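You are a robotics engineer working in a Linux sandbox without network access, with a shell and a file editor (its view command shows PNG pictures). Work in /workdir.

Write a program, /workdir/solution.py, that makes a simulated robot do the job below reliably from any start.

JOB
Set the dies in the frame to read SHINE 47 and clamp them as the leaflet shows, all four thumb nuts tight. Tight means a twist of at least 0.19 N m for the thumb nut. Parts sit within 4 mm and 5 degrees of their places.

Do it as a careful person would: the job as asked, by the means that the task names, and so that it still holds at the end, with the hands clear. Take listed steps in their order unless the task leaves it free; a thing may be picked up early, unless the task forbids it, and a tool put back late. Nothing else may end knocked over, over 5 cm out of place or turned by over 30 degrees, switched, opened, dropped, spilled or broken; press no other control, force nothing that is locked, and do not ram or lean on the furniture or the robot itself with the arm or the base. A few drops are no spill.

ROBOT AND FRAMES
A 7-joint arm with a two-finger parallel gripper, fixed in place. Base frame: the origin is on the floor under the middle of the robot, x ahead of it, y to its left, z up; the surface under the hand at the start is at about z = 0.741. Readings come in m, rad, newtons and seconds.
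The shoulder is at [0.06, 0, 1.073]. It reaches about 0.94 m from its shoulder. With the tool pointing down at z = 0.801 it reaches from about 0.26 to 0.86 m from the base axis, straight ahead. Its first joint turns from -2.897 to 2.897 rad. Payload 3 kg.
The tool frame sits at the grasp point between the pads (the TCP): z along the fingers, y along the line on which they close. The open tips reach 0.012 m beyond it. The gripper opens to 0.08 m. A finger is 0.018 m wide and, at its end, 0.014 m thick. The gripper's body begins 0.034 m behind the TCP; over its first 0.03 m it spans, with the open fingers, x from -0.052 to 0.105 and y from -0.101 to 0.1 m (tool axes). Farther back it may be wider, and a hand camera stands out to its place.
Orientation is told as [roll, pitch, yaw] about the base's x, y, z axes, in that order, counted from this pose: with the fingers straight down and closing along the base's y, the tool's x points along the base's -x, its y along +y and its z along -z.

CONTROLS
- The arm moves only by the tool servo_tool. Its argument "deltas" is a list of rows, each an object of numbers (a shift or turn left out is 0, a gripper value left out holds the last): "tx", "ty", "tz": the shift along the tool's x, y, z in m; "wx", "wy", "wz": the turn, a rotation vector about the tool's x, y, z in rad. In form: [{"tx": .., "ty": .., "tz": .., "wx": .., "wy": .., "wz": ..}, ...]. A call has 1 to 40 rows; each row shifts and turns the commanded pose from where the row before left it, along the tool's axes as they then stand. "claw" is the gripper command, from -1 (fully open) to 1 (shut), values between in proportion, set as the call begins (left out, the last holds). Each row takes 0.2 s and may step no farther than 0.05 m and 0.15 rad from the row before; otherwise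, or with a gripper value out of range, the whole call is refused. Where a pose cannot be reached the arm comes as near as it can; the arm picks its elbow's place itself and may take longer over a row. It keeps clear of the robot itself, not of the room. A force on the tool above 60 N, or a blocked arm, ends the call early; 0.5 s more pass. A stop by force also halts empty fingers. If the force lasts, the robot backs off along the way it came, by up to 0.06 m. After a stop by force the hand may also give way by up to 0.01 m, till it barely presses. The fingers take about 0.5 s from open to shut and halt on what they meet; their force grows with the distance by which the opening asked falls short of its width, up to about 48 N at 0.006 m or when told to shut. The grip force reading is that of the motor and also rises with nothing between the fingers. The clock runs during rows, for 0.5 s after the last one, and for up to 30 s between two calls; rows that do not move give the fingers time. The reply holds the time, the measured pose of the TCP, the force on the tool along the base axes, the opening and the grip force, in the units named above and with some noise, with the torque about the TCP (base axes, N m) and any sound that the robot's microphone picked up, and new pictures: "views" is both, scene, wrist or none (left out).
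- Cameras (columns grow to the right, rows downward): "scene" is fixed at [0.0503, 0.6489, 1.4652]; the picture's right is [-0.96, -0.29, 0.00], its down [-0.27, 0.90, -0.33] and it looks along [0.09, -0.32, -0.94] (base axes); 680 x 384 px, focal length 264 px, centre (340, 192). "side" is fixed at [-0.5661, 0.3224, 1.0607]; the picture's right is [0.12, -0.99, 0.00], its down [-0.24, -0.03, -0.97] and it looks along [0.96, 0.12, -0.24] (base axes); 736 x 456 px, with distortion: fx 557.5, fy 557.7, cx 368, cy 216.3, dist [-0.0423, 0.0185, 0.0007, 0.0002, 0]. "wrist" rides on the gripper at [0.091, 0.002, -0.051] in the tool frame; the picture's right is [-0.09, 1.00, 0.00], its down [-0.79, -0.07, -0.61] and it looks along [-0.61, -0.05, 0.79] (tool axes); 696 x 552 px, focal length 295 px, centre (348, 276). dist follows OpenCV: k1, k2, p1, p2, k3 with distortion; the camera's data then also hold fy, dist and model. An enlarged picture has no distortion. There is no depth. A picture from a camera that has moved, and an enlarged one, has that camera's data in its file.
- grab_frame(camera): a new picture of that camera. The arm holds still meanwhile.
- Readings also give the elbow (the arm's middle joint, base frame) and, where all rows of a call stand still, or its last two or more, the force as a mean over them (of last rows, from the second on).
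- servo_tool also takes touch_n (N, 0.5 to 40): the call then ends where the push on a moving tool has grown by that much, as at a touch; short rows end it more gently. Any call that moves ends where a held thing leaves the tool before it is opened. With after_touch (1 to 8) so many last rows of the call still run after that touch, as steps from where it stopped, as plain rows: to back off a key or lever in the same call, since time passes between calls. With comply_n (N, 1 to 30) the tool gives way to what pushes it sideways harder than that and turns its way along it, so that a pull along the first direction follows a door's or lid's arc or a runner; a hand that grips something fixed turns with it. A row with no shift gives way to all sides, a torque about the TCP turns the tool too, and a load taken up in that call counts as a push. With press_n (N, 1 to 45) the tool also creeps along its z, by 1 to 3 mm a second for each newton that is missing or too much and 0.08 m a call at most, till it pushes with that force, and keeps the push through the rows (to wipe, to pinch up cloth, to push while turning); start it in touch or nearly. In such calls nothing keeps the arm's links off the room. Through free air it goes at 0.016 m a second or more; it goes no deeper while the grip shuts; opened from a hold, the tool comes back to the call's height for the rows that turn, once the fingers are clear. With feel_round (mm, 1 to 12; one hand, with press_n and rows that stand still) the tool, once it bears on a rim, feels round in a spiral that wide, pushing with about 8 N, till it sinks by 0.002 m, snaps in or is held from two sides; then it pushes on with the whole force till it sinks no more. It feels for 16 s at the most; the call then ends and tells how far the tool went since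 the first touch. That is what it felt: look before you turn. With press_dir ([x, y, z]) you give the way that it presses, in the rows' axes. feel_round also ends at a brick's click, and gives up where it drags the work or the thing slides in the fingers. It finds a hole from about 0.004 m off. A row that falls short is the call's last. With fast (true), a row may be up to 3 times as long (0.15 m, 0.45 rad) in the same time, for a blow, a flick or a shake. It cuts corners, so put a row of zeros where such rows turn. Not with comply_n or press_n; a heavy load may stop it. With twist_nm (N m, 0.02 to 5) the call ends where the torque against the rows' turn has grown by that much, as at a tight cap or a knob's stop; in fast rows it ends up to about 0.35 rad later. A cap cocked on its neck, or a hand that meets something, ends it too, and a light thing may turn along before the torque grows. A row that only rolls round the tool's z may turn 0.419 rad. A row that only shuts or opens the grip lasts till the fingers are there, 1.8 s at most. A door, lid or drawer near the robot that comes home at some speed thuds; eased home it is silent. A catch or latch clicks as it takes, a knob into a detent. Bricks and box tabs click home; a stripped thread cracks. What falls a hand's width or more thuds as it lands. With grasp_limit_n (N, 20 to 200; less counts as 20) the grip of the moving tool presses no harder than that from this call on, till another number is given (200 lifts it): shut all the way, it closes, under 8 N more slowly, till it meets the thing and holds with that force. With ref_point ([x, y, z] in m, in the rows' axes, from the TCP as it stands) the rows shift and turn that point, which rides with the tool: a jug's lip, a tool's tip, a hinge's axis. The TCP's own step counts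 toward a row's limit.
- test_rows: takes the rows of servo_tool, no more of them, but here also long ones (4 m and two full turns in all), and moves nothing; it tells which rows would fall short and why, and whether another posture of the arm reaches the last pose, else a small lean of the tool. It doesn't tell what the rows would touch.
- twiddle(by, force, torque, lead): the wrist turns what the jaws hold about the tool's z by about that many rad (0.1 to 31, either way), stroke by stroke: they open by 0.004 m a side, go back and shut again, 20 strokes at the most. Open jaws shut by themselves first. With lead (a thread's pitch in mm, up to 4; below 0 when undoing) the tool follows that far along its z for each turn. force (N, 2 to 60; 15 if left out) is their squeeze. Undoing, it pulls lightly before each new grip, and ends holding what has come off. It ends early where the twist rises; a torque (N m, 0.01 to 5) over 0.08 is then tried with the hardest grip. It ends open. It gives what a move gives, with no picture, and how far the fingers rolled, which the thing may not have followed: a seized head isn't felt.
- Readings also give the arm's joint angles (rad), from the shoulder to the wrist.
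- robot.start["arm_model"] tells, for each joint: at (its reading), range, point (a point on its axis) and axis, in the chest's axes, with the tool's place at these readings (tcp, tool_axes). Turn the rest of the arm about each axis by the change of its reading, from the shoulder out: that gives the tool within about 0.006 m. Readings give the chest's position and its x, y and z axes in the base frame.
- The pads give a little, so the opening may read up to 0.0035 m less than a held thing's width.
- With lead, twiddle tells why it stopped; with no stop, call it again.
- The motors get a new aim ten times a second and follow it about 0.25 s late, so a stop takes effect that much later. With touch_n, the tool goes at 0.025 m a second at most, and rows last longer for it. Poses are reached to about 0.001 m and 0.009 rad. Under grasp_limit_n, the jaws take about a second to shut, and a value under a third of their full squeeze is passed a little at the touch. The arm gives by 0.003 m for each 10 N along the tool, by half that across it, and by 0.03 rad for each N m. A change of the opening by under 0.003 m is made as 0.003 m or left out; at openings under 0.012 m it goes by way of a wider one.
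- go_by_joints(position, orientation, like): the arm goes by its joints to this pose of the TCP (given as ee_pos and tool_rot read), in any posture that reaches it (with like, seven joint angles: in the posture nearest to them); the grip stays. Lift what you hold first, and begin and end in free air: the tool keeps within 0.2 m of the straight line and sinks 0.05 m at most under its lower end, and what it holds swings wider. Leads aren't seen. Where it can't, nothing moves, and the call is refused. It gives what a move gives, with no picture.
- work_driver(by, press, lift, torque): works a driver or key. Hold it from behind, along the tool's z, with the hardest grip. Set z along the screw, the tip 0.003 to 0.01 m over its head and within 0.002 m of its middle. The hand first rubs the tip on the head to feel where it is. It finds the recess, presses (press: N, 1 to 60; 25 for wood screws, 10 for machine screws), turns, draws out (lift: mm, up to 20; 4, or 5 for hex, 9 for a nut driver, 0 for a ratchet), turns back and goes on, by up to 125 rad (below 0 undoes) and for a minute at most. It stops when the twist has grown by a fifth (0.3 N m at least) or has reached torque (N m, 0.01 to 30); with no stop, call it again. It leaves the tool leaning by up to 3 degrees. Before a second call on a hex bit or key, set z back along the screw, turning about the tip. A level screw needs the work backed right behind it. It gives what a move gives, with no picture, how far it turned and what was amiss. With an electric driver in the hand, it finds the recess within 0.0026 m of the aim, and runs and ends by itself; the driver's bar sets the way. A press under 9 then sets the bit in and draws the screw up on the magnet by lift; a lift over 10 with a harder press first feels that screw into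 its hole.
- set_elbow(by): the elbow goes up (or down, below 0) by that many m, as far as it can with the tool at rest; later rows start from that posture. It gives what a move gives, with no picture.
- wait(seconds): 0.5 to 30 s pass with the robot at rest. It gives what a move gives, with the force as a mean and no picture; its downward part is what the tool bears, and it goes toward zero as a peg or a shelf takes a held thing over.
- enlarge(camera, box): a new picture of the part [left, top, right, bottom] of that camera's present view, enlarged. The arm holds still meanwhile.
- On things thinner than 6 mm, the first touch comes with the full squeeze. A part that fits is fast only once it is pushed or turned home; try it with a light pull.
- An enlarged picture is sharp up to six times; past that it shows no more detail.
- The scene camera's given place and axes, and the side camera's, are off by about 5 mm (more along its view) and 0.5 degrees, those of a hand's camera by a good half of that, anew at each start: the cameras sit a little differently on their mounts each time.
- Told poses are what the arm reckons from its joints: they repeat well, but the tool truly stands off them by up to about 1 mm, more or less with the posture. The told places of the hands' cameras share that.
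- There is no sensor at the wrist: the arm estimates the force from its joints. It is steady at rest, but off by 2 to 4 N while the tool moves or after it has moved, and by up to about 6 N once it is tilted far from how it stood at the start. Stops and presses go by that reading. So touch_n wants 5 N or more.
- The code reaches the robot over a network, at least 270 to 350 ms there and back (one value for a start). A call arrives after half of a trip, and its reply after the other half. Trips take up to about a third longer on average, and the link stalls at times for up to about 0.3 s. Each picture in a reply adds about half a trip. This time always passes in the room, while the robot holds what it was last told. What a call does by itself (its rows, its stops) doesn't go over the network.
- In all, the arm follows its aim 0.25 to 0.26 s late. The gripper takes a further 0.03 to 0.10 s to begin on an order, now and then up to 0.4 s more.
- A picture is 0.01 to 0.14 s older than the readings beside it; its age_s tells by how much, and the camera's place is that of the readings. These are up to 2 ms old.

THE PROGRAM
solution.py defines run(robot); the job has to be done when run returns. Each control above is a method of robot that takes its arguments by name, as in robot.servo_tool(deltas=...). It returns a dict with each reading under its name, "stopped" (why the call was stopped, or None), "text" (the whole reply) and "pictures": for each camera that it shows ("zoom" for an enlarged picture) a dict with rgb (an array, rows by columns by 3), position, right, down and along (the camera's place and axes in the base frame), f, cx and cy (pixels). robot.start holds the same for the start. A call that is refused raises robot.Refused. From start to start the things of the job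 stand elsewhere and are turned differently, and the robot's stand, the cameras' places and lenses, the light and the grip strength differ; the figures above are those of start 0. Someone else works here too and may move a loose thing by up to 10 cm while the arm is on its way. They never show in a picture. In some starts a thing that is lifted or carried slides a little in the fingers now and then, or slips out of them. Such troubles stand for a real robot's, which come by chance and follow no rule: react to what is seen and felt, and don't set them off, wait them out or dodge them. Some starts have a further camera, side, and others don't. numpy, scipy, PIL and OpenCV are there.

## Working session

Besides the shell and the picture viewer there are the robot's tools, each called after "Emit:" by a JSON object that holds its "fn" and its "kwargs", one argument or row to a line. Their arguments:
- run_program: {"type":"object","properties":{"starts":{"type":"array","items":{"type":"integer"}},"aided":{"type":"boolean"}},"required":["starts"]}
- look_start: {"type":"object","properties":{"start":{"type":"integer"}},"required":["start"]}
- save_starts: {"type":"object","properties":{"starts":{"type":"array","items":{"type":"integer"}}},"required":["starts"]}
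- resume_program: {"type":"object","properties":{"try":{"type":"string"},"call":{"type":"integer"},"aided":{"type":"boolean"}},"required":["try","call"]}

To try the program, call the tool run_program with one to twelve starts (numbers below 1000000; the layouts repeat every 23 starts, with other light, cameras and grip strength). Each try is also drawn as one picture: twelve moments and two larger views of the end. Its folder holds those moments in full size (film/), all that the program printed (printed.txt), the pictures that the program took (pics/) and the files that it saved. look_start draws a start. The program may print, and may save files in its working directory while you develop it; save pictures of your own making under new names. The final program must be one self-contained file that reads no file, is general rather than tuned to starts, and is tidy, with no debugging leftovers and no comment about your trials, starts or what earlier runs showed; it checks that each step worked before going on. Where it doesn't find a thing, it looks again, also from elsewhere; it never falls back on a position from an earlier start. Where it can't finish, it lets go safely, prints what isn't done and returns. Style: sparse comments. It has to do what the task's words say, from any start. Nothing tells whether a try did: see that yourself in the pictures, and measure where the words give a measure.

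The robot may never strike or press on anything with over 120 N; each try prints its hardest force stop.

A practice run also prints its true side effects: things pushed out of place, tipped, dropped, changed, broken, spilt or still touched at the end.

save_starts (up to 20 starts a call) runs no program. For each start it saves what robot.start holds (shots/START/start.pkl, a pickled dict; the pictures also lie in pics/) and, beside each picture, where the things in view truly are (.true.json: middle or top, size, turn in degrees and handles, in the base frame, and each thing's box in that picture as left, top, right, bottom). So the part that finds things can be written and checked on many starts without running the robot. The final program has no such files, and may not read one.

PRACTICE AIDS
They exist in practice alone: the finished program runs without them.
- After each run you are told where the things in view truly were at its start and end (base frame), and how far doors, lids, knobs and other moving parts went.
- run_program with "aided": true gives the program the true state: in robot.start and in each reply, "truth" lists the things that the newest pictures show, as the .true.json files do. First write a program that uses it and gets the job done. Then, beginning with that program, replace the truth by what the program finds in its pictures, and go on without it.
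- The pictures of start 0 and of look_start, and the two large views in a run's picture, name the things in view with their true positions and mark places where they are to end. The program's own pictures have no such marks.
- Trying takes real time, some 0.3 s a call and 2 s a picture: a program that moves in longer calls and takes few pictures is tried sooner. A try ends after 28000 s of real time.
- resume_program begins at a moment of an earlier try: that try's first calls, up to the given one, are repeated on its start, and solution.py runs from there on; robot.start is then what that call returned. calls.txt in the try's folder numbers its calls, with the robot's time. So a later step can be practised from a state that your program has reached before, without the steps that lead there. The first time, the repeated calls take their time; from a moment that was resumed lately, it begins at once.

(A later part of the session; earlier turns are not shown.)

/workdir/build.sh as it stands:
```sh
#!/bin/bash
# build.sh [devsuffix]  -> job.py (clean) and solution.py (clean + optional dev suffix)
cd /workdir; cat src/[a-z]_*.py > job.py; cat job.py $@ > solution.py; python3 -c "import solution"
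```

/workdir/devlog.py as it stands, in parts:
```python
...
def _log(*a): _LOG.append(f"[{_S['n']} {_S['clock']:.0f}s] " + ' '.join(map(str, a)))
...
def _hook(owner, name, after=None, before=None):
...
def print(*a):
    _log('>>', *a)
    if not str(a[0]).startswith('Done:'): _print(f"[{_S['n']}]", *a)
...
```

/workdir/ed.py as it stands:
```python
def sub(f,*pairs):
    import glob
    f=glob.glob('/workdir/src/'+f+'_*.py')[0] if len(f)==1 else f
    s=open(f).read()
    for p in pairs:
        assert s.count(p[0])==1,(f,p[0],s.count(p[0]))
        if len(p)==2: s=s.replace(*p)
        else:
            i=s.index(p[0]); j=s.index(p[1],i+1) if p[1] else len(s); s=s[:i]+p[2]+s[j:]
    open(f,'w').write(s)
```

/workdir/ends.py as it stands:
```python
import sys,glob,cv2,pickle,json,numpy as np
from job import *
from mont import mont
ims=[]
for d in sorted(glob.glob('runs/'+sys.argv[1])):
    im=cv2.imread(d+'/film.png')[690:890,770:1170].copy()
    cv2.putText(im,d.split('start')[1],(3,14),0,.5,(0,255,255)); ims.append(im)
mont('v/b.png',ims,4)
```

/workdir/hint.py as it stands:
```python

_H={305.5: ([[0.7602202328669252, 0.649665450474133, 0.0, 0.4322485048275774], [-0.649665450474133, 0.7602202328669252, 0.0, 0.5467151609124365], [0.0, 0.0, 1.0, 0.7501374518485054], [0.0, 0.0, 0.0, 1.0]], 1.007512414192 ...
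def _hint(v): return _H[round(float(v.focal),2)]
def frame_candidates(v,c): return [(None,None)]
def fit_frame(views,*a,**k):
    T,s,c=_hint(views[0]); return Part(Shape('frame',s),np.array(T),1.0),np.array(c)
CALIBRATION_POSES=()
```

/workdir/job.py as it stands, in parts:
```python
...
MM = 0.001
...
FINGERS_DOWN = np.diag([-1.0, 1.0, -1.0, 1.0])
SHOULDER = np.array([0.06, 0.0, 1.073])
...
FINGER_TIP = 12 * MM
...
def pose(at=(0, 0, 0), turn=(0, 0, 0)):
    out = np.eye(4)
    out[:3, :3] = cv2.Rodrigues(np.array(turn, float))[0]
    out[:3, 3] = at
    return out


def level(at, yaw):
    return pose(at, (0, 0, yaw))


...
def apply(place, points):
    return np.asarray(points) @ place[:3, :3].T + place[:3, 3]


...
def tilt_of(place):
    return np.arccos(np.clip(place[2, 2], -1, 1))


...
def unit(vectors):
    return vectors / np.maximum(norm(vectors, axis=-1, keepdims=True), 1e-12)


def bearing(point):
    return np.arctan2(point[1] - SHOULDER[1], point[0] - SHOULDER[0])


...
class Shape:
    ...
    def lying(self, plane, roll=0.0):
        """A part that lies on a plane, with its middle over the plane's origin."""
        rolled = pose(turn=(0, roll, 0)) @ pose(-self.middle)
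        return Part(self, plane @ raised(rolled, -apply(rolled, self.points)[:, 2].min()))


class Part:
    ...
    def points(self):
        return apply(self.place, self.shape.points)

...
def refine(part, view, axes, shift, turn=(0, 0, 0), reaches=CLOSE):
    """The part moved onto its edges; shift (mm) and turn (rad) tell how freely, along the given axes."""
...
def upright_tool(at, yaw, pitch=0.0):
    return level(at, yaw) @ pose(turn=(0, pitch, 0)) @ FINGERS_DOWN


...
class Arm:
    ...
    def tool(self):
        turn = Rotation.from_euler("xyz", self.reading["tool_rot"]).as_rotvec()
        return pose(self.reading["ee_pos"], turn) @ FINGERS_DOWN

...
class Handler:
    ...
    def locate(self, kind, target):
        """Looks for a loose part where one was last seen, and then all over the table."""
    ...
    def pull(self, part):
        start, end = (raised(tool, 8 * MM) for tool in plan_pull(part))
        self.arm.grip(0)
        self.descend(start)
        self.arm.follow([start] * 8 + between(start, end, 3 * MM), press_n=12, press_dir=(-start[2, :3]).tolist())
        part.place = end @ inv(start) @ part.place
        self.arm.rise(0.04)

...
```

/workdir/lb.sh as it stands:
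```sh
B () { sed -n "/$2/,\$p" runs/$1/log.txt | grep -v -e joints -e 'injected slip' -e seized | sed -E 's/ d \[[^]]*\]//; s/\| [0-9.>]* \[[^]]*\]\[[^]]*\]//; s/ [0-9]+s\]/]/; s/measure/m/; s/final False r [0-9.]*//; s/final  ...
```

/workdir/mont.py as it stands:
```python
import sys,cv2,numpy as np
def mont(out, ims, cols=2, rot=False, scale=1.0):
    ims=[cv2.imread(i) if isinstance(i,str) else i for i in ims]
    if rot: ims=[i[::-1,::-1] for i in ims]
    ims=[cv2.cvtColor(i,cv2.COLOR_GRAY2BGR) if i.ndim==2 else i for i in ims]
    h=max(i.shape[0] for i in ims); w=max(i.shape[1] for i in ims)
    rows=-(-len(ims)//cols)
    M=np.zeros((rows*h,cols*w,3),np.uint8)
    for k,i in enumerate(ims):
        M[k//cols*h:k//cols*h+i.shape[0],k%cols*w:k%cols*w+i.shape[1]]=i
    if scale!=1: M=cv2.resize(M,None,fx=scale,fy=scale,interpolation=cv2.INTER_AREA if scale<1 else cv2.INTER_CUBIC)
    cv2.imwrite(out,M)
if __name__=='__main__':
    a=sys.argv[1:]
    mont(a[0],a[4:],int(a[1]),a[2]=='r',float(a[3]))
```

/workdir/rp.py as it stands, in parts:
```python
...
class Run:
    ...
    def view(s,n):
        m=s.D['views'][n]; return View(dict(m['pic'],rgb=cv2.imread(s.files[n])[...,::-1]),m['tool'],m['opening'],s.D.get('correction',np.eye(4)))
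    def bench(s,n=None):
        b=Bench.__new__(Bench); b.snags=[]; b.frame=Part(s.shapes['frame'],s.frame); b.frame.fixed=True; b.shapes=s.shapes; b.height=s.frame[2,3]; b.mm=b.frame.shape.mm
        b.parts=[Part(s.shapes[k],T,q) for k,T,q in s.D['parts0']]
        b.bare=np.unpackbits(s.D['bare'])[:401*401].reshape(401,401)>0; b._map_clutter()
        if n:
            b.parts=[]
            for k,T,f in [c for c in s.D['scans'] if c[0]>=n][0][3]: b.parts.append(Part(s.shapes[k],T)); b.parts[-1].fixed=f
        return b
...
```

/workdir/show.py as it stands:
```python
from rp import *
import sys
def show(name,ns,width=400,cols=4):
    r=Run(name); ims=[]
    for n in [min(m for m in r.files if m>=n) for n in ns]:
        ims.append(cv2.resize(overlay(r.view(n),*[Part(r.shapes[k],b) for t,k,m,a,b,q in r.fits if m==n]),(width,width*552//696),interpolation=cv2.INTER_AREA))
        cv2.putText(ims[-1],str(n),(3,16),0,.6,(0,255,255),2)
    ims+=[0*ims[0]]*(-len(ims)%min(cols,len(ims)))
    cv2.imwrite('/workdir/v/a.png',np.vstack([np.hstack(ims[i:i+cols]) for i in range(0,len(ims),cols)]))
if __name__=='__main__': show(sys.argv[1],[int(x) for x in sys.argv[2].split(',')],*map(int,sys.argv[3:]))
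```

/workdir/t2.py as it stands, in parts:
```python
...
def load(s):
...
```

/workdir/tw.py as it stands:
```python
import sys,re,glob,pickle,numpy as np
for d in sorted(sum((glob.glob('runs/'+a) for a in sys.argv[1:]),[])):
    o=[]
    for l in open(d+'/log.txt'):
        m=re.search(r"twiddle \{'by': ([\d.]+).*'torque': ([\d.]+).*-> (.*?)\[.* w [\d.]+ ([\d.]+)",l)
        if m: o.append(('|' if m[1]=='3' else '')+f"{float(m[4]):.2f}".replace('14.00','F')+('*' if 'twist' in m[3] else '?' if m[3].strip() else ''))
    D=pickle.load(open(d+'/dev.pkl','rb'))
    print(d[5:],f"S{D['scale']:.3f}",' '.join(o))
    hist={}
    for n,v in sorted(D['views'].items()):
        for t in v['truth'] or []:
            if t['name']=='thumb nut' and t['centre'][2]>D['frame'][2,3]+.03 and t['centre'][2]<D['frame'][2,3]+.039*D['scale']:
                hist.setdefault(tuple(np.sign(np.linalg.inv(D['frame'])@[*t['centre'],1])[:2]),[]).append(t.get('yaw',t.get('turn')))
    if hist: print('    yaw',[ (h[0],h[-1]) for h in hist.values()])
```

```bash
cd /workdir && sed -n '/Done: setting S/,$p' runs/046_start65/log.txt | cut -c1-200 | tr -s ' ' | head -24; sed -n '90,96p' runs/046_start65/calls.txt | cut -c1-200; ls runs/046_start65/film | head -20
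```

```text
[15 177s] >> Done: setting S
[16 187s] joints servo_tool [ 1. 1.2 0.6 0.8 -0.8 1. -2.6] [0.2947, 0.8331, 0.9485]
[18 187s] measure H [-314.6 167.5 0.2] yaw 127.2 tilt 0.0 d [-0.2 0.4 0.6] q 0.93
[20 193s] joints servo_tool [ 1. 1.4 0.5 0.8 -1.1 0.2 -2.6] [0.2784, 0.8644, 0.8261]
[24 203s] servo_tool {'press_n': 12, 'press_dir': [-0.7512804051402927, -0.0, 0.6599831458849822]} -> stopped in row 21: the arm was blocked (forearm on something [0.2721, 0.8419, 0.7822] [1.2, -2.5, 
[24 203s] >> H: stopped in row 21: the arm was blocked (forearm on something outside); the commanded pose is now the measured one; trying again
[27 210s] joints servo_tool [ 1. 1.1 0.6 0.8 -0.8 0.9 -2.6] [0.2938, 0.8328, 0.9497]
[28 210s] scan + N[-207.7 -77.9 0.3]t0q0.93 H[-311.7 162.4 -0.2]t0q0.91 - H[-314.6 167.5 0.2]t0q0.94
[29 210s] measure H [-311.7 162.4 0.2] yaw 126.7 tilt 0.0 d [-0. -0.1 0.4] q 0.94
[31 217s] joints servo_tool [ 1.1 1.4 0.4 0.8 -1. 0.2 -2.6] [0.2839, 0.8618, 0.8259]
[34 225s] servo_tool {'press_n': 12, 'press_dir': [-0.7512804051402925, -0.0, 0.6599831458849821]} -> [0.2719, 0.8348, 0.7812] [2.5, -2.5, 2.6] w 0.0 
[37 230s] scan + H[-308.1 152.7 -0.3]t0q0.93 - H[-296.8 130.7 0.2]t0q0.91
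[38 230s] measure H [-308.1 152.6 -0. ] yaw 127.6 tilt 0.0 d [-0. 0.1 0.3] q 0.98
[38 230s] grasp H cost 28.2 final False r 0.895 [-8.4 0. 25.9] yaw 180.0 tilt 44.7
[39 235s] joints servo_tool [ 0.9 1.5 0.7 0.8 -0.9 0.3 -3.1] [0.2972, 0.8547, 0.8159]
[40 235s] measure H [-308. 153. 0.5] yaw 127.6 tilt 0.0 d [ 0.2 -0.3 0.6] q 0.94
[42 239s] ease True [ 0. -0.8 0.5] [1.0, -1.8, 2.1]
[43 241s] seized H w 62.1/62.5
[44 243s] joints servo_tool [ 0.9 1.1 0.2 1.5 -1.1 -0.2 -2.6] [0.2968, 0.7352, 0.7901]
[47 249s] set down [-230.4 61.2 0.4] yaw 127.6 tilt 0.2
[49 254s] scan + N[-190.2 -84.2 0.3]t0q0.89 - N[-236.4 -78.9 -0.2]t0q0.92 N[-207.7 -77.9 0.3]t0q0.93
[50 254s] measure H [-230.5 61. 0. ] yaw 127.6 tilt 0.0 d [-0.1 0.1 -0.3] q 0.99
[50 254s] grasp H cost 0.0 final True r 0.780 [ 0. 0. 23.1] yaw -0.0 tilt 0.0
[52 260s] measure H [-230.4 61.6 -0. ] yaw 127.7 tilt 0.0 d [ 0.4 -0.4 -0.1] q 0.98
90 194.8 s servo_tool
91 196.0 s servo_tool
92 198.3 s servo_tool
93 203.2 s servo_tool
94 205.1 s servo_tool
95 206.9 s servo_tool
96 209.8 s servo_tool
00_0s.png
01_22s.png
02_35s.png
03_51s.png
04_84s.png
05_103s.png
06_115s.png
07_142s.png
08_187s.png
09_225s.png
10_254s.png
11_286s.png
```

```bash
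cd /workdir && cat > e.py <<'EOF'
from ed import sub
sub('e', ("""    for spot in np.linspace(top.mean(0), top[(top @ outward).argmin()], 11)[:-1]:
        start = upright_tool(spot, bearing(spot) + np.pi, 0.85) @ pose((9 * MM, 0, -FINGER_TIP))
""", """    for pitch, spot in product((0.55, 0.65, 0.75, 0.85), np.linspace(top.mean(0), top[(top @ outward).argmin()], 7)[:-1]):
        start = upright_tool(spot, bearing(spot) + np.pi, pitch) @ pose((9 * MM, 0, -FINGER_TIP))
""".replace("""    for pitch, spot in product((0.55, 0.65, 0.75, 0.85), np.linspace(top.mean(0), top[(top @ outward).argmin()], 7)[:-1]):""", """    spots = np.linspace(top.mean(0), top[(top @ outward).argmin()], 6, endpoint=False)
    for pitch, spot in product((0.55, 0.65, 0.75, 0.85), spots):""")))
EOF
python3 e.py; cat > x9.py <<'EOF'

def _tp(job, kind):
    for _ in range(1): job.pull(job.locate(kind, job.bench.frame.place))
    job.locate(kind, job.bench.frame.place)
STEPS = STEPS[:2] + [('pull E', _tp, 'E'), ('pull I', _tp, 'I')]
_hook(globals(), 'plan_pull', lambda r, c, p: _log('PULL', p.kind, np.degrees(tilt_of(r[0] @ FINGERS_DOWN)), apply(inv(p.place), apply(r[0], (-.009, 0, .012))) * 1e3, r[0][2,3]))
EOF
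./build.sh devlog.py x9.py hint.py
```

```text
(no output)
```

Emit:
{"fn": "resume_program", "kwargs": {
  "try": "045_start65",
  "call": 69,
  "aided": true
}}

```text
start 65: the program ran to its end; ended at 371 s after 97 calls; force stops 0; side effects: none; picture: runs/047_start65/film.png
truly, at the start (base frame, m): letter s die middle [0.618, 0.456, 0.76], turned -34.0 degrees; letter h die middle [0.301, 0.788, 0.76], turned -96.0 degrees; letter i die middle [0.599, 0.558, 0.76], turned -31.0 degrees; letter n die middle [0.201, 0.64, 0.76], turned 124.0 degrees; letter e die middle [0.712, 0.526, 0.76], turned 139.0 degrees; die spacer middle [0.135, 0.605, 0.76], turned -174.0 degrees; figure four die middle [0.203, 0.721, 0.76], turned -41.0 degrees; figure seven die middle [0.582, 0.267, 0.76], turned 152.0 degrees; clamp bar middle [0.373, 0.377, 0.755], turned 132.0 degrees; clamp bar middle [0.384, 0.453, 0.755], turned -40.0 degrees; thumb nut middle [0.448, 0.657, 0.758], turned -143.0 degrees; thumb nut middle [0.409, 0.764, 0.758], turned 174.0 degrees; thumb nut middle [0.698, 0.33, 0.758], turned -11.0 degrees; thumb nut middle [0.567, 0.654, 0.758], turned 96.0 degrees
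truly, at the end (base frame, m): letter s die middle [0.345, 0.621, 0.769], turned -41.0 degrees; letter h die middle [0.371, 0.599, 0.769], turned -41.0 degrees; letter i die middle [0.585, 0.545, 0.76], turned -32.0 degrees; letter n die middle [0.223, 0.624, 0.76], turned 128.0 degrees; letter e die middle [0.687, 0.506, 0.76], turned 139.0 degrees; die spacer middle [0.135, 0.605, 0.76], turned -174.0 degrees; figure four die middle [0.203, 0.721, 0.76], turned -41.0 degrees; figure seven die middle [0.582, 0.267, 0.76], turned 152.0 degrees; clamp bar middle [0.373, 0.377, 0.755], turned 132.0 degrees; clamp bar middle [0.384, 0.453, 0.755], turned -40.0 degrees; thumb nut middle [0.448, 0.657, 0.758], turned -143.0 degrees; thumb nut middle [0.409, 0.764, 0.758], turned 174.0 degrees; thumb nut middle [0.698, 0.33, 0.758], turned -11.0 degrees; thumb nut middle [0.567, 0.654, 0.758], turned 96.0 degrees; leaflet middle [0.58, 0.833, 0.883], turned -44.0 degrees
[32] H: stopped in row 19: the arm was blocked (forearm on something outside); the commanded pose is now the measured one; trying again
```

```bash
cd /workdir && sed -n '/Done: setting S/,$p' runs/047_start65/log.txt | grep -v -e joints -e hold -e seized | sed -E "s/\{'press_n.*\} ->//; s/ d \[.*//" | cut -c1-150 | tr -s ' ' | head -40
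```

```text
[15 176s] >> Done: setting S
[18 186s] measure H [-314.6 167.4 0.3] yaw 127.2 tilt 0.0
[18 186s] PULL H 42.97183463481174 [-14.3 26. 18.2] 0.7835352335786586
[23 201s] servo_tool [0.2665, 0.8329, 0.7657] [3.7, 3.6, 7.9] w 0.0 
[26 205s] scan + H[-314.5 166.4 -0.5]t0q0.96 - H[-299.8 135.7 0.3]t0q0.92
[27 205s] measure H [-314.4 166.3 0.1] yaw 123.5 tilt 0.0
[27 205s] PULL H 48.70141258611997 [-14.3 26. 18.2] 0.7831078405510874
[32 220s] servo_tool stopped in row 19: the arm was blocked (forearm on something [0.2662, 0.8478, 0.7857] [1.9, -2.4, 3.0] w 0.0 
[32 220s] >> H: stopped in row 19: the arm was blocked (forearm on something outside); the commanded pose is now the measured one; trying again
[36 226s] scan + N[-209.3 -77.5 0.5]t0q0.93 H[-312. 161.9 -0.1]t0q0.92 - H[-314.4 166.3 0.1]t0q0.96
[37 226s] measure H [-312. 161.9 0.4] yaw 122.6 tilt 0.0
[37 226s] PULL H 42.97183463481174 [-11.5 20.8 18.3] 0.783698798239175
[42 242s] servo_tool [0.2689, 0.8309, 0.7865] [3.1, 1.2, 11.0] w 0.0 
[45 246s] scan + H[-301.6 132.9 -0.2]t0q0.92 - H[-297.2 130.2 0.4]t0q0.92
[46 246s] measure H [-301.6 132.9 0.2] yaw 130.6 tilt 0.0
[46 246s] grasp H cost 21.5 final False r 0.874 [-6. 0. 26.] yaw -0.0 tilt 29.8
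[48 254s] measure H [-301.7 133.5 0.3] yaw 130.7 tilt 0.0
[55 268s] set down [-376.8 -9.5 0.2] yaw 130.4 tilt 0.2
[57 273s] scan + - N[-236.6 -79. -0.2]t0q0.90
[58 273s] measure H [-376.8 -9.9 -0.2] yaw 130.6 tilt 0.0
[58 273s] grasp H cost 0.1 final True r 0.788 [ 0. 0. 23.1] yaw -0.0 tilt 0.0
[60 278s] measure H [-377. -9.4 0.3] yaw 130.6 tilt 0.0
[71 298s] measure H [-80.7 -0.3 8.1] yaw 179.8 tilt 0.0
[71 298s] >> Done: setting H
[74 304s] measure E [225.7 166.2 0.3] yaw 179.2 tilt 0.0
[74 304s] PULL E 31.512678732195294 [-0.4 0.1 18.6] 0.783978314980597
[78 315s] ease True [ 0.5 -0.8 -0.4] [3.4, -1.8, 1.8]
[79 320s] servo_tool [0.6878, 0.5066, 0.7867] [3.7, -0.7, 13.4] w 0.0 
[83 327s] measure E [219.6 134.9 0. ] yaw 179.2 tilt 0.0
[83 327s] >> Done: pull E
[86 333s] measure I [119.5 117.5 0.2] yaw -170.8 tilt 0.0
[86 333s] PULL I 31.512678732195294 [-0.5 -0.3 18.5] 0.783760538916288
[91 354s] servo_tool [0.5787, 0.5363, 0.7866] [5.5, -0.8, 13.1] w 0.0 
[94 365s] scan + I[117.6 98.2 0.1]t0q0.92 - I[117.4 82.6 0.2]t0q0.93
[95 365s] measure I [117.5 98.2 0.3] yaw -171.9 tilt 0.0
[95 365s] >> Done: pull I
cpu 28
```

```bash
cd /workdir && grep -l -e 'blocked' runs/*/log.txt | tr '\n' ' '; grep -h -o 'blocked ([^)]*' runs/*/log.txt | sort | uniq -c; python3 - <<'EOF'
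import pickle, glob
from job import *
out=[]
for f in sorted(glob.glob('runs/0[2-4]*_start*/dev.pkl')):
    d=pickle.load(open(f,'rb'))
    if 'frame' not in d: continue
    for n,v in d['views'].items():
        t=v['tool']; o=unit((t[:3,3]-SHOULDER)*(1,1,0))
        h=t[2,3]-.04-.207*t[2,2]-.088*max(0,t[:3,2]@o)-d['frame'][2,3]
        if h<.115: out.append((round(h,3),f[5:-8],n,round(np.arccos(-t[2,2]),2),round(t[:3,2]@o,2)))
for o in sorted(out)[:14]: print(*o)
print(len(out))
EOF
```

```text
runs/036_start3/log.txt runs/046_start65/log.txt runs/047_start65/log.txt       1 blocked (arm near the robot's [-0.4161, 0.5307, 0.9148] [2.6, 0.2, 2.4] w 0.0798  
      1 blocked (arm near the robot's [-0.4168, 0.5328, 0.9135] [1.3, 0.1, 1.1] w 0.0798  
      1 blocked (arm near the robot's [-0.417, 0.5335, 0.9141] [0.7, 1.1, 1.0] w 0.0798  
      1 blocked (arm near the robot's [-0.4607, 0.6158, 0.9162] [0.1, 1.1, -0.3] w 0.0798  
      1 blocked (forearm on something [0.2662, 0.8478, 0.7857] [1.9, -2.4, 3.0] w 0.0  
      1 blocked (forearm on something [0.2721, 0.8419, 0.7822] [1.2, -2.5, 0.7] w 0.0  
      2 blocked (forearm on something outside
0.067 032_start21 250 1.0 0.84
0.067 032_start21 272 1.0 0.84
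0.067 032_start21 283 1.0 0.84
0.067 032_start21 327 1.0 0.84
0.068 032_start21 239 1.0 0.84
0.068 032_start21 261 1.0 0.84
0.068 032_start21 294 1.0 0.84
0.068 032_start21 305 1.0 0.84
0.068 032_start21 316 1.0 0.84
0.07 032_start11 182 0.96 0.79
0.084 025_start11 339 0.87 0.76
0.085 030_start20 110 1.05 0.69
0.097 032_start9 78 1.05 0.34
0.101 045_start66 383 0.79 0.71
17
```

```bash
cd /workdir; . ./lb.sh; B 032_start21 '^.23[7-9] ' 9 140; B 032_start11 '^.18[0-2] ' 8 140; B 025_start11 '^.33[7-9] ' 7 140
```

```text
[237] m spacer [294.4 78.2 21. ] yaw 158.4 tilt 180.0 q 0.99
[237] grasp spacer cost 51.3 [-0. 35.8 -3.8] yaw -90.0 tilt 120.0
[239] m spacer [294.2 77.9 20.5] yaw 158.4 tilt 180.0 q 0.97
[241] >> spacer: the hand fell short of its pose; trying again
[248] m spacer [294.5 78.2 21.1] yaw 158.4 tilt 180.0 q 0.99
[248] grasp spacer cost 56.9 [-0. 35.8 -3.8] yaw -90.0 tilt 120.0
[250] m spacer [294.3 77.9 20.5] yaw 158.5 tilt 180.0 q 0.93
[252] >> spacer: the hand fell short of its pose; trying again
[259] m spacer [294.5 78.2 21.2] yaw 158.4 tilt 180.0 q 0.99

[180] m I [-249.3 -111.5 21.9] yaw -144.1 tilt 180.0 q 0.94
[180] grasp I cost 46.8 [-0. 39.3 0.5] yaw -90.0 tilt 125.0
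[182] m I [-248.8 -112.2 20.9] yaw -144.2 tilt 180.0 q 0.96
[190] set down [-247.5 -103. 37.5] yaw -9.3 tilt 67.3
[192] scan + I[-251.1 -118.1 -0.4]t0q0.94 - I[-247.5 -103. 37.5]t67q1.00
[193] m I [-251. -118.2 -0.1] yaw 170.7 tilt 0.0 q 0.93
[193] grasp I cost 0.0 F [ 0. 0. 23.2] yaw -0.0 tilt 0.0
[195] m I [-251.3 -118.3 0. ] yaw 170.9 tilt 0.0 q 0.89

[337] m nut [ 18.5 211.4 17.4] yaw 49.5 tilt 180.0 q 0.84
[337] grasp nut cost 69.0 [ 1.3 -2.2 0.4] yaw 120.0 tilt 130.0
[339] m nut [ 19. 211.4 17.4] yaw 49.4 tilt 180.0 q 1.00
[343] servo_tool {} -> stopped in row 10: the held thing left the tool; the command [0.4501, 0.5404, 0.7817] [0.2, -0.2, -1.5] w 0.0 
[343] >> nut: the nut slipped out; trying again
[347] scan + nut[-30. 188.9 -0.1]t0q0.97 - nut[ 29. 165.6 32.9]t126q1.00
[350] m nut [-30.1 189. -0. ] yaw 48.9 tilt 0.0 q 1.00
```

```bash
cd /workdir && cat > e.py <<'EOF'
from ed import sub
sub('c', ("""def reachable(tool, slack=0.0):""", """def forearm_height(tool):
    \"\"\"The height of the forearm's underside, which sinks as the hand leans outward.\"\"\"
    outward = tool[:3, 2] @ unit((tool[:3, 3] - SHOULDER) * (1, 1, 0))
    return tool[2, 3] - 0.207 * tool[2, 2] - 0.088 * max(0, outward) - 0.075


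def reachable(tool, slack=0.0):"""))
sub('e', ("""    clear = min(points[:, 2].min() - bench.height,
""", """    clear = min(points[:, 2].min() - bench.height, forearm_height(tool) - bench.height,
"""))
EOF
python3 e.py; ./build.sh devlog.py; awk 'length>120{print FILENAME": "FNR}' job.py; python3 tw.py 'runs/045*' | cut -c1-170; python3 ends.py 'runs/045*'; . ./lb.sh; B 045_start66 '^.32[4-9] ' 36 120 | grep -v twiddle
```

```text
[324] m nut [148.2 43.9 27.3] yaw 0.0 tilt 0.0 q 0.96 
[324] >> Done: fitting the back right nut
[327] m nut [-40.8 76.7 7.8] yaw -128.7 tilt 33.4 q 0.93 
[327] grasp nut cost 17.0 [-2.7 -1.5 21.1] yaw -150.0 tilt 14.9
[329] m nut [-47.2 70.2 -0.1] yaw -128.7 tilt 0.0 q 1.00 
[329] >> nut: the nut lies otherwise than it seemed; trying again
[333] m nut [-47. 70.2 -0. ] yaw -128.7 tilt 0.0 q 1.00 
[333] grasp nut cost 4.7 F [ 0. 0. 19.2] yaw -135.0 tilt 0.0
[335] m nut [-47.2 70.2 -0. ] yaw -128.7 tilt 0.0 q 0.93 
[340] hold nut moved 0.7 
[357] m nut [147.9 -43.3 25.9] yaw -120.0 tilt 0.0 q 0.96 
[357] >> Done: fitting the front right nut
[360] m nut [ 9.9 173.5 -0. ] yaw 50.2 tilt 0.0 q 1.00
[360] grasp nut cost 12.1 F [ 0. 0. 19.2] yaw 45.0 tilt 0.0
[362] m nut [ 9.9 173.5 -0. ] yaw 50.2 tilt 0.0 q 0.92
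[367] servo_tool {} -> stopped in row 4: the held thing left the tool; the commande [0.6145, 0.3888, 0.7984] [0.8, 2.9, 
[367] >> nut: the nut slipped out; trying again
[372] scan + nut[ 52.1 173.8 -0. ]t0q0.91 - nut[-13. 142.2 46.7]t0q1.00
[375] m nut [ 53.4 174.5 -0. ] yaw 51.4 tilt 0.0 q 0.87
[375] grasp nut cost 10.3 F [ 0. 0. 19.2] yaw 30.0 tilt 0.0
[377] m nut [ 53.4 174.9 17.3] yaw 51.3 tilt 180.0 q 0.85
[377] >> nut: the nut lies otherwise than it seemed; trying again
[381] m nut [ 53.7 174.7 17.4] yaw 51.1 tilt 180.0 q 0.96
[381] grasp nut cost 69.8 [ 1.5 -0.9 0.2] yaw 150.0 tilt 135.0
[383] m nut [ 53.4 175.1 17.4] yaw 50.9 tilt 180.0 q 0.98
[389] ease True [0.4 0.9 0.3] [2.2, 3.0, -2.5]
[391] set down [238.7 104.5 17.4] yaw -18.9 tilt 107.7
[393] scan + nut[242. 106.1 -0.1]t0q0.78 - nut[238.7 104.5 17.4]t108q1.00
[394] m nut [240.7 106.2 -0.1] yaw 49.5 tilt 0.0 q 0.57
[394] m nut [240.8 106.2 -0.1] yaw 49.5 tilt 0.0 q 0.56
[396] scan + nut[241.4 105.7 -0.2]t0q0.93 - 
[399] m nut [241.1 106.2 -0.1] yaw 49.4 tilt 0.0 q 0.47
Traceback (most recent call last):
  File "/workdir/ends.py", line 8, in <module>
    mont('v/b.png',ims,4)
    ~~~~^^^^^^^^^^^^^^^^^
  File "/workdir/mont.py", line 6, in mont
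    h=max(i.shape[0] for i in ims); w=max(i.shape[1] for i in ims)
ValueError: max() iterable argument is empty
```

View /workdir/v/b.png

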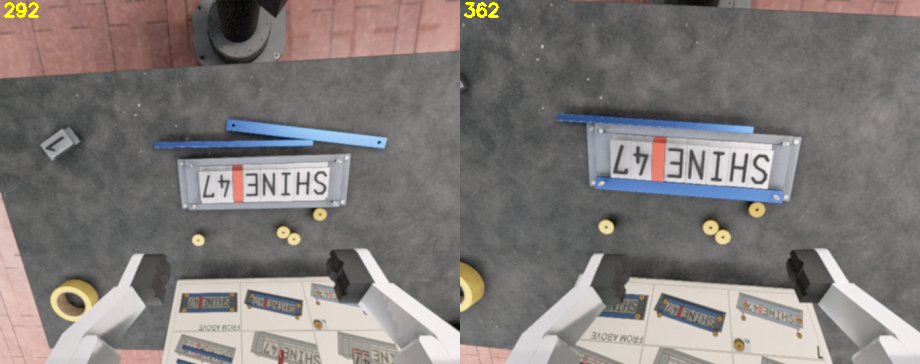

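```bash
cd /workdir && cat ends.py; python3 tw.py '045*' | cut -c1-170; python3 ends.py '045*'; python3 show.py 045_start66 393,398,326 370 3; . ./lb.sh; B 045_start66 '^.399 ' 12 120 | grep -v twiddle
```

```text
import sys,glob,cv2,pickle,json,numpy as np
from job import *
from mont import mont
ims=[]
for d in sorted(glob.glob('runs/'+sys.argv[1])):
    im=cv2.imread(d+'/film.png')[690:890,770:1170].copy()
    cv2.putText(im,d.split('start')[1],(3,14),0,.5,(0,255,255)); ims.append(im)
mont('v/b.png',ims,4)
045_start49 S0.978 F F 8.59* F F 9.49* F F 8.74* F F 9.48* |0.28* |0.02* |0.04* |0.38*
045_start55 S0.986 F F 10.47* F F 9.44* F F 8.95* F F 11.71* |0.04* |0.04* |0.38* |3.00 |0.04*
045_start56 S1.071 F F 5.27* F F 6.18* F F 5.45* F F 6.35* |1.06* |0.04* |3.00 |0.04* |0.04*
045_start57 S1.023 F F 8.94* F F 8.57* F F 8.74* F F 8.54* |0.04* |0.00* |0.19* |0.19*
045_start59 S1.070 F F 8.57* F F 8.41* F F 8.57* F F 8.57* |0.02* |0.17* |0.02* |0.02*
045_start62 S0.951 F F 11.55* F F 12.57* F F 11.71* F F 11.73* |0.19* |3.00 |3.00 |1.06* |1.06* |3.00 |3.00 |0.04*
045_start63 S1.081 F F 9.86* F F 9.49* F F 9.90* F F 9.74* |0.16* |2.98 |1.20* |0.19* |0.02*
045_start65 S1.008 
045_start66 S1.022 F F F 1.12* F F F 1.22* F F F 1.12* F F F 1.61* |0.40* |1.34* |0.54* |0.87*
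045_start67 S0.986 F F 5.57* F F 5.45* F F 5.72* F F 5.43* |0.19* |0.02* |0.04* |0.00*
045_start68 S1.030 F F F 1.24* F F F 1.12* F F F 1.52* F F F 1.10* |0.31* |0.14* |0.02* |0.98*
045_start70 S0.933 F F 8.13* F F 8.24* F F 8.08* F F 8.13* |0.04* |0.04* |2.98 |0.02* |0.04*
[399] m nut [241.1 106.2 -0.1] yaw 49.4 tilt 0.0 q 0.47
[399] m nut [241.1 106.1 -0.1] yaw 49.4 tilt 0.0 q 0.48
[401] scan + nut[248.6 98.7 13.4]t90q0.80 - 
[403] scan + nut[242.6 105.6 0. ]t0q0.77 - nut[248.6 98.7 13.4]t90q0.80
[404] m nut [241.1 106.1 -0.1] yaw 49.9 tilt 0.0 q 0.51
[404] m nut [240.4 106.2 -0.1] yaw 49.6 tilt 0.0 q 0.50
[406] scan + nut[243.3 96. 13.2]t90q0.79 - 
[408] scan + nut[242.8 105.6 0.1]t0q0.82 - nut[243.3 96. 13.2]t90q0.79
[409] m nut [241.6 106.3 -0. ] yaw 51.4 tilt 0.0 q 0.56
[409] m nut [254.2 107.6 6.6] yaw -174.1 tilt 55.0 q 0.69
[409] grasp nut cost 14.9 [-4.6 0. 18.8] yaw -0.0 tilt 35.0
[411] m nut [252.8 105.8 6.6] yaw -176.7 tilt 55.0 q 0.53
```

View /workdir/v/b.png

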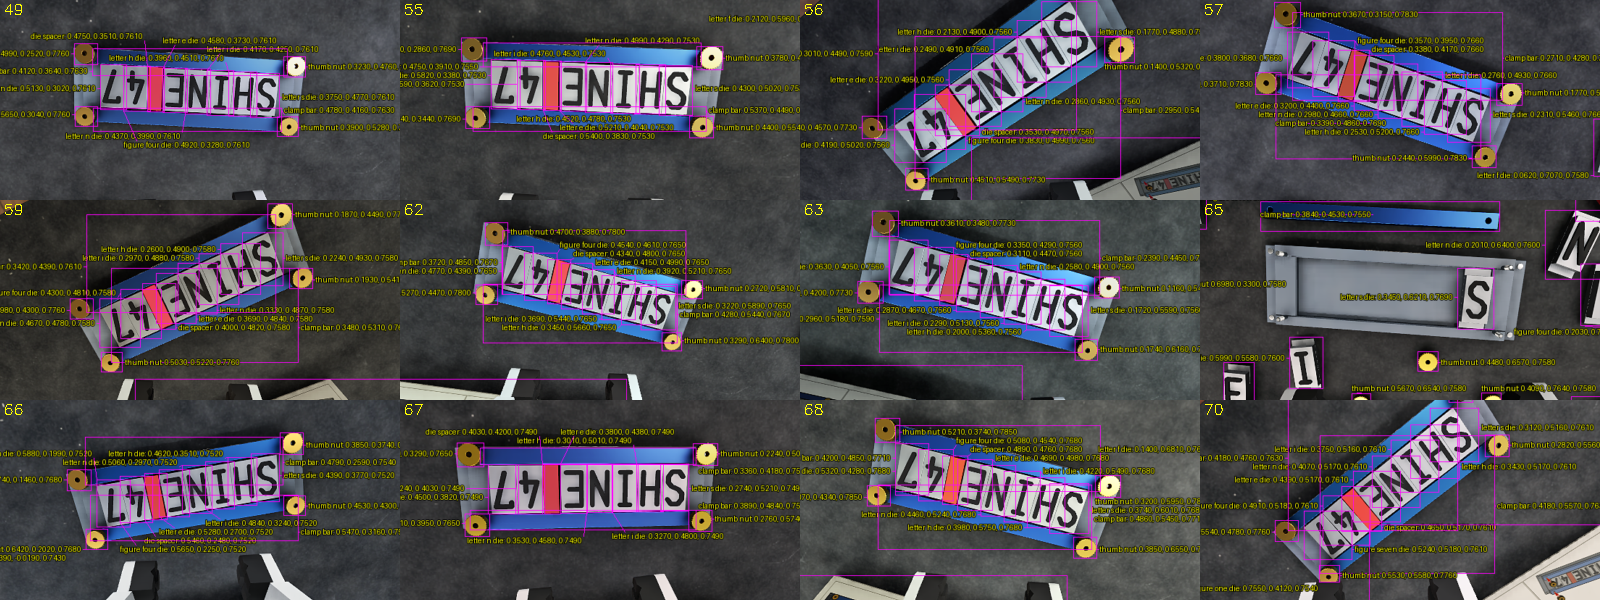

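View /workdir/v/a.png

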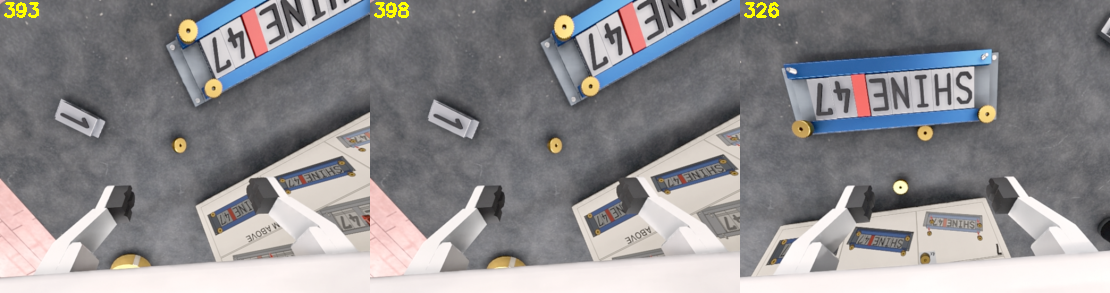

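```bash
cd /workdir && python3 show.py 045_start66 399,409,411,327 330 4; . ./lb.sh; B 045_start66 '^.411 ' 10 120 | grep -v twiddle; grep -h '^.327 ' runs/045_start66/log.txt | head -1 | tr -s ' '; grep -h 'measure nut' runs/0[2-4]*/log.txt | sed -E 's/.*tilt ([0-9.]*).* q ([0-9.]*).*/\1 \2/' | awk '$1>8 && $1<170 && $1!=90' | sort -n | tr '\n' ';'
```

```text
[411] m nut [252.8 105.8 6.6] yaw -176.7 tilt 55.0 q 0.53
[411] m nut [252.2 105.8 6.6] yaw -174.9 tilt 55.0 q 0.53
[413] ease True [ 0.1 -0.9 -0.4] [1.0, 1.1, 0.7]
[418] set down [246.4 106.5 1. ] yaw -176.4 tilt 6.0
[421] m nut [245.3 106.3 -0. ] yaw -176.4 tilt 0.0 q 1.00
[421] grasp nut cost 0.0 F [ 0. 0. 19.2] yaw -75.0 tilt 0.0
[423] m nut [245. 106.8 -0. ] yaw -176.5 tilt 0.0 q 0.93
[428] hold nut moved 0.7 
[430] servo_tool {'touch_n': 8} -> stopped in row 4: the force on the tool changed by as much a [0.3852, 0.3756, 0.786] 
[430] ease True [-1.3 0.1 0.2] [2.4, 1.7, -2.0]

[327 1014s] measure nut [-40.8 76.7 7.8] yaw -128.7 tilt 33.4 d [ 8.8 -0.4 7.8] q 0.93 | 0.93>1.00 [ 7.5 -0.4 -3.9][-52.4 -3.1 171.8]
33.4 0.93;49.0 0.38;49.0 0.41;49.0 0.41;49.0 0.43;49.0 0.43;49.0 0.45;49.0 0.47;49.0 0.48;49.0 0.48;49.0 0.49;49.0 0.51;49.0 0.51;49.0 0.51;49.0 0.52;49.0 0.52;49.0 0.53;49.0 0.55;49.0 0.57;49.0 0.78;49.0 0.79;49.0 0.79;49.0 0.80;49.0 0.80;49.0 0.80;49.0 0.80;49.0 0.80;49.0 0.81;49.0 0.81;49.0 0.82;49.0 0.82;49.0 0.83;49.0 0.83;49.0 0.89;49.0 0.96;55.0 0.33;55.0 0.38;55.0 0.38;55.0 0.53;55.0 0.53;55.0 0.69;55.0 0.72;55.0 0.73;55.0 0.74;55.0 0.75;55.0 0.75;55.0 0.79;55.0 0.82;55.0 0.85;55.0 0.90;55.0 0.91;55.0 0.95;55.0 0.95;55.0 0.96;55.0 0.96;55.0 0.97;55.0 0.97;55.0 0.97;55.0 0.98;55.0 0.98;55.0 0.99;55.0 0.99;55.0 1.00;55.0 1.00;55.0 1.00;55.0 1.00;
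```

View /workdir/v/a.png

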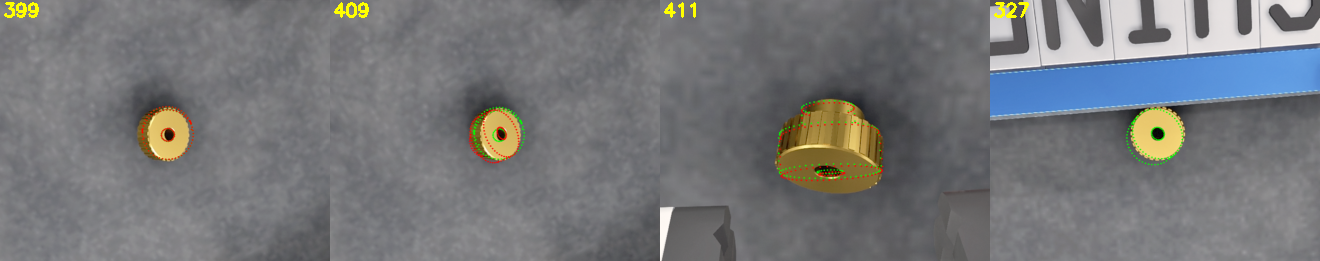

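```bash
cd /workdir && sed -n 1,12p show.py | cut -c1-220; cat rp.py | head -20 | cut -c1-220
```

```text
from rp import *
import sys
def show(name,ns,width=400,cols=4):
    r=Run(name); ims=[]
    for n in [min(m for m in r.files if m>=n) for n in ns]:
        ims.append(cv2.resize(overlay(r.view(n),*[Part(r.shapes[k],b) for t,k,m,a,b,q in r.fits if m==n]),(width,width*552//696),interpolation=cv2.INTER_AREA))
        cv2.putText(ims[-1],str(n),(3,16),0,.6,(0,255,255),2)
    ims+=[0*ims[0]]*(-len(ims)%min(cols,len(ims)))
    cv2.imwrite('/workdir/v/a.png',np.vstack([np.hstack(ims[i:i+cols]) for i in range(0,len(ims),cols)]))
if __name__=='__main__': show(sys.argv[1],[int(x) for x in sys.argv[2].split(',')],*map(int,sys.argv[3:]))
from job import *
import pickle,glob,json,time
from mont import mont
np.set_printoptions(suppress=True,precision=1,linewidth=200)
class Run:
    def __init__(s,name):
        s.dir=glob.glob(f'/workdir/runs/{name}')[0]; s.D=pickle.load(open(s.dir+'/dev.pkl','rb'))
        files=sorted((f for f in glob.glob(s.dir+'/pics/*.png') if '/000_' not in f),key=lambda f:int(f.split('/')[-1].split('_')[0]))
        assert len(files)==len(s.D['views']),(len(files),len(s.D['views']))
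        if int(name[:3])<=33 and 'frame' in s.D:
            Q=lambda k,T:T@level(0*UP,np.pi/2) if k=='bar' else T; D=s.D; W=lambda l:[(k,Q(k,T),x) for k,T,x in l]
            D['parts0']=W(D['parts0']); D['scans']=[(*c[:3],W(c[3])) for c in D['scans']]; D['screens']={n:W(l) for n,l in D.get('screens',{}).items()}
            D['fits']=[(t,k,n,Q(k,a),Q(k,b),q) for t,k,n,a,b,q in D['fits']]
        s.files=dict(zip(sorted(s.D['views']),files)); s.fits=s.D['fits']
        if 'frame' in s.D:
            s.frame=s.D['frame']; s.shapes={k:Shape(k,s.D['scale']) for k in (*GLYPHS,'spacer','bar','nut','frame')}
    def view(s,n):
        m=s.D['views'][n]; return View(dict(m['pic'],rgb=cv2.imread(s.files[n])[...,::-1]),m['tool'],m['opening'],s.D.get('correction',np.eye(4)))
    def bench(s,n=None):
        b=Bench.__new__(Bench); b.snags=[]; b.frame=Part(s.shapes['frame'],s.frame); b.frame.fixed=True; b.shapes=s.shapes; b.height=s.frame[2,3]; b.mm=b.frame.shape.mm
```

```bash
cd /workdir && cat > t25.py <<'EOF'
from rp import *
r=Run('045_start66'); sh=r.shapes['nut']
for n in (399,404,411):
    v=r.view(n); out=[]
    for roll in range(20,62,5):
        best=0
        for x in (244,247,250):
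            for yaw in (170,180,190):
                plane=r.frame@level((x*MM,106*MM,0),np.radians(yaw))
                best=max(best,refine(sh.lying(plane,np.radians(roll)),v,plane,(2,2,.3),(0,0,.1)).score)
        out.append(f'{roll}:{best:.2f}')
    print(n,*out)
EOF
timeout 300 python3 t25.py
```

```text
399 20:0.69 25:0.77 30:1.00 35:0.99 40:0.94 45:0.95 50:0.95 55:0.82 60:0.68
404 20:0.68 25:0.75 30:1.00 35:0.99 40:0.95 45:0.95 50:0.96 55:0.79 60:0.68
411 20:0.52 25:0.52 30:0.67 35:0.86 40:0.94 45:0.91 50:0.83 55:0.60 60:0.54
```

```bash
cd /workdir && cat > e.py <<'EOF'
from ed import sub
sub('a', ("product(range(0, 360, 30), (55, 90))", "product(range(0, 360, 30), (39, 55, 90))"))
EOF
python3 e.py; ./build.sh devlog.py; awk 'length>120{print FILENAME": "FNR}' job.py
```

```text
(no output)
```

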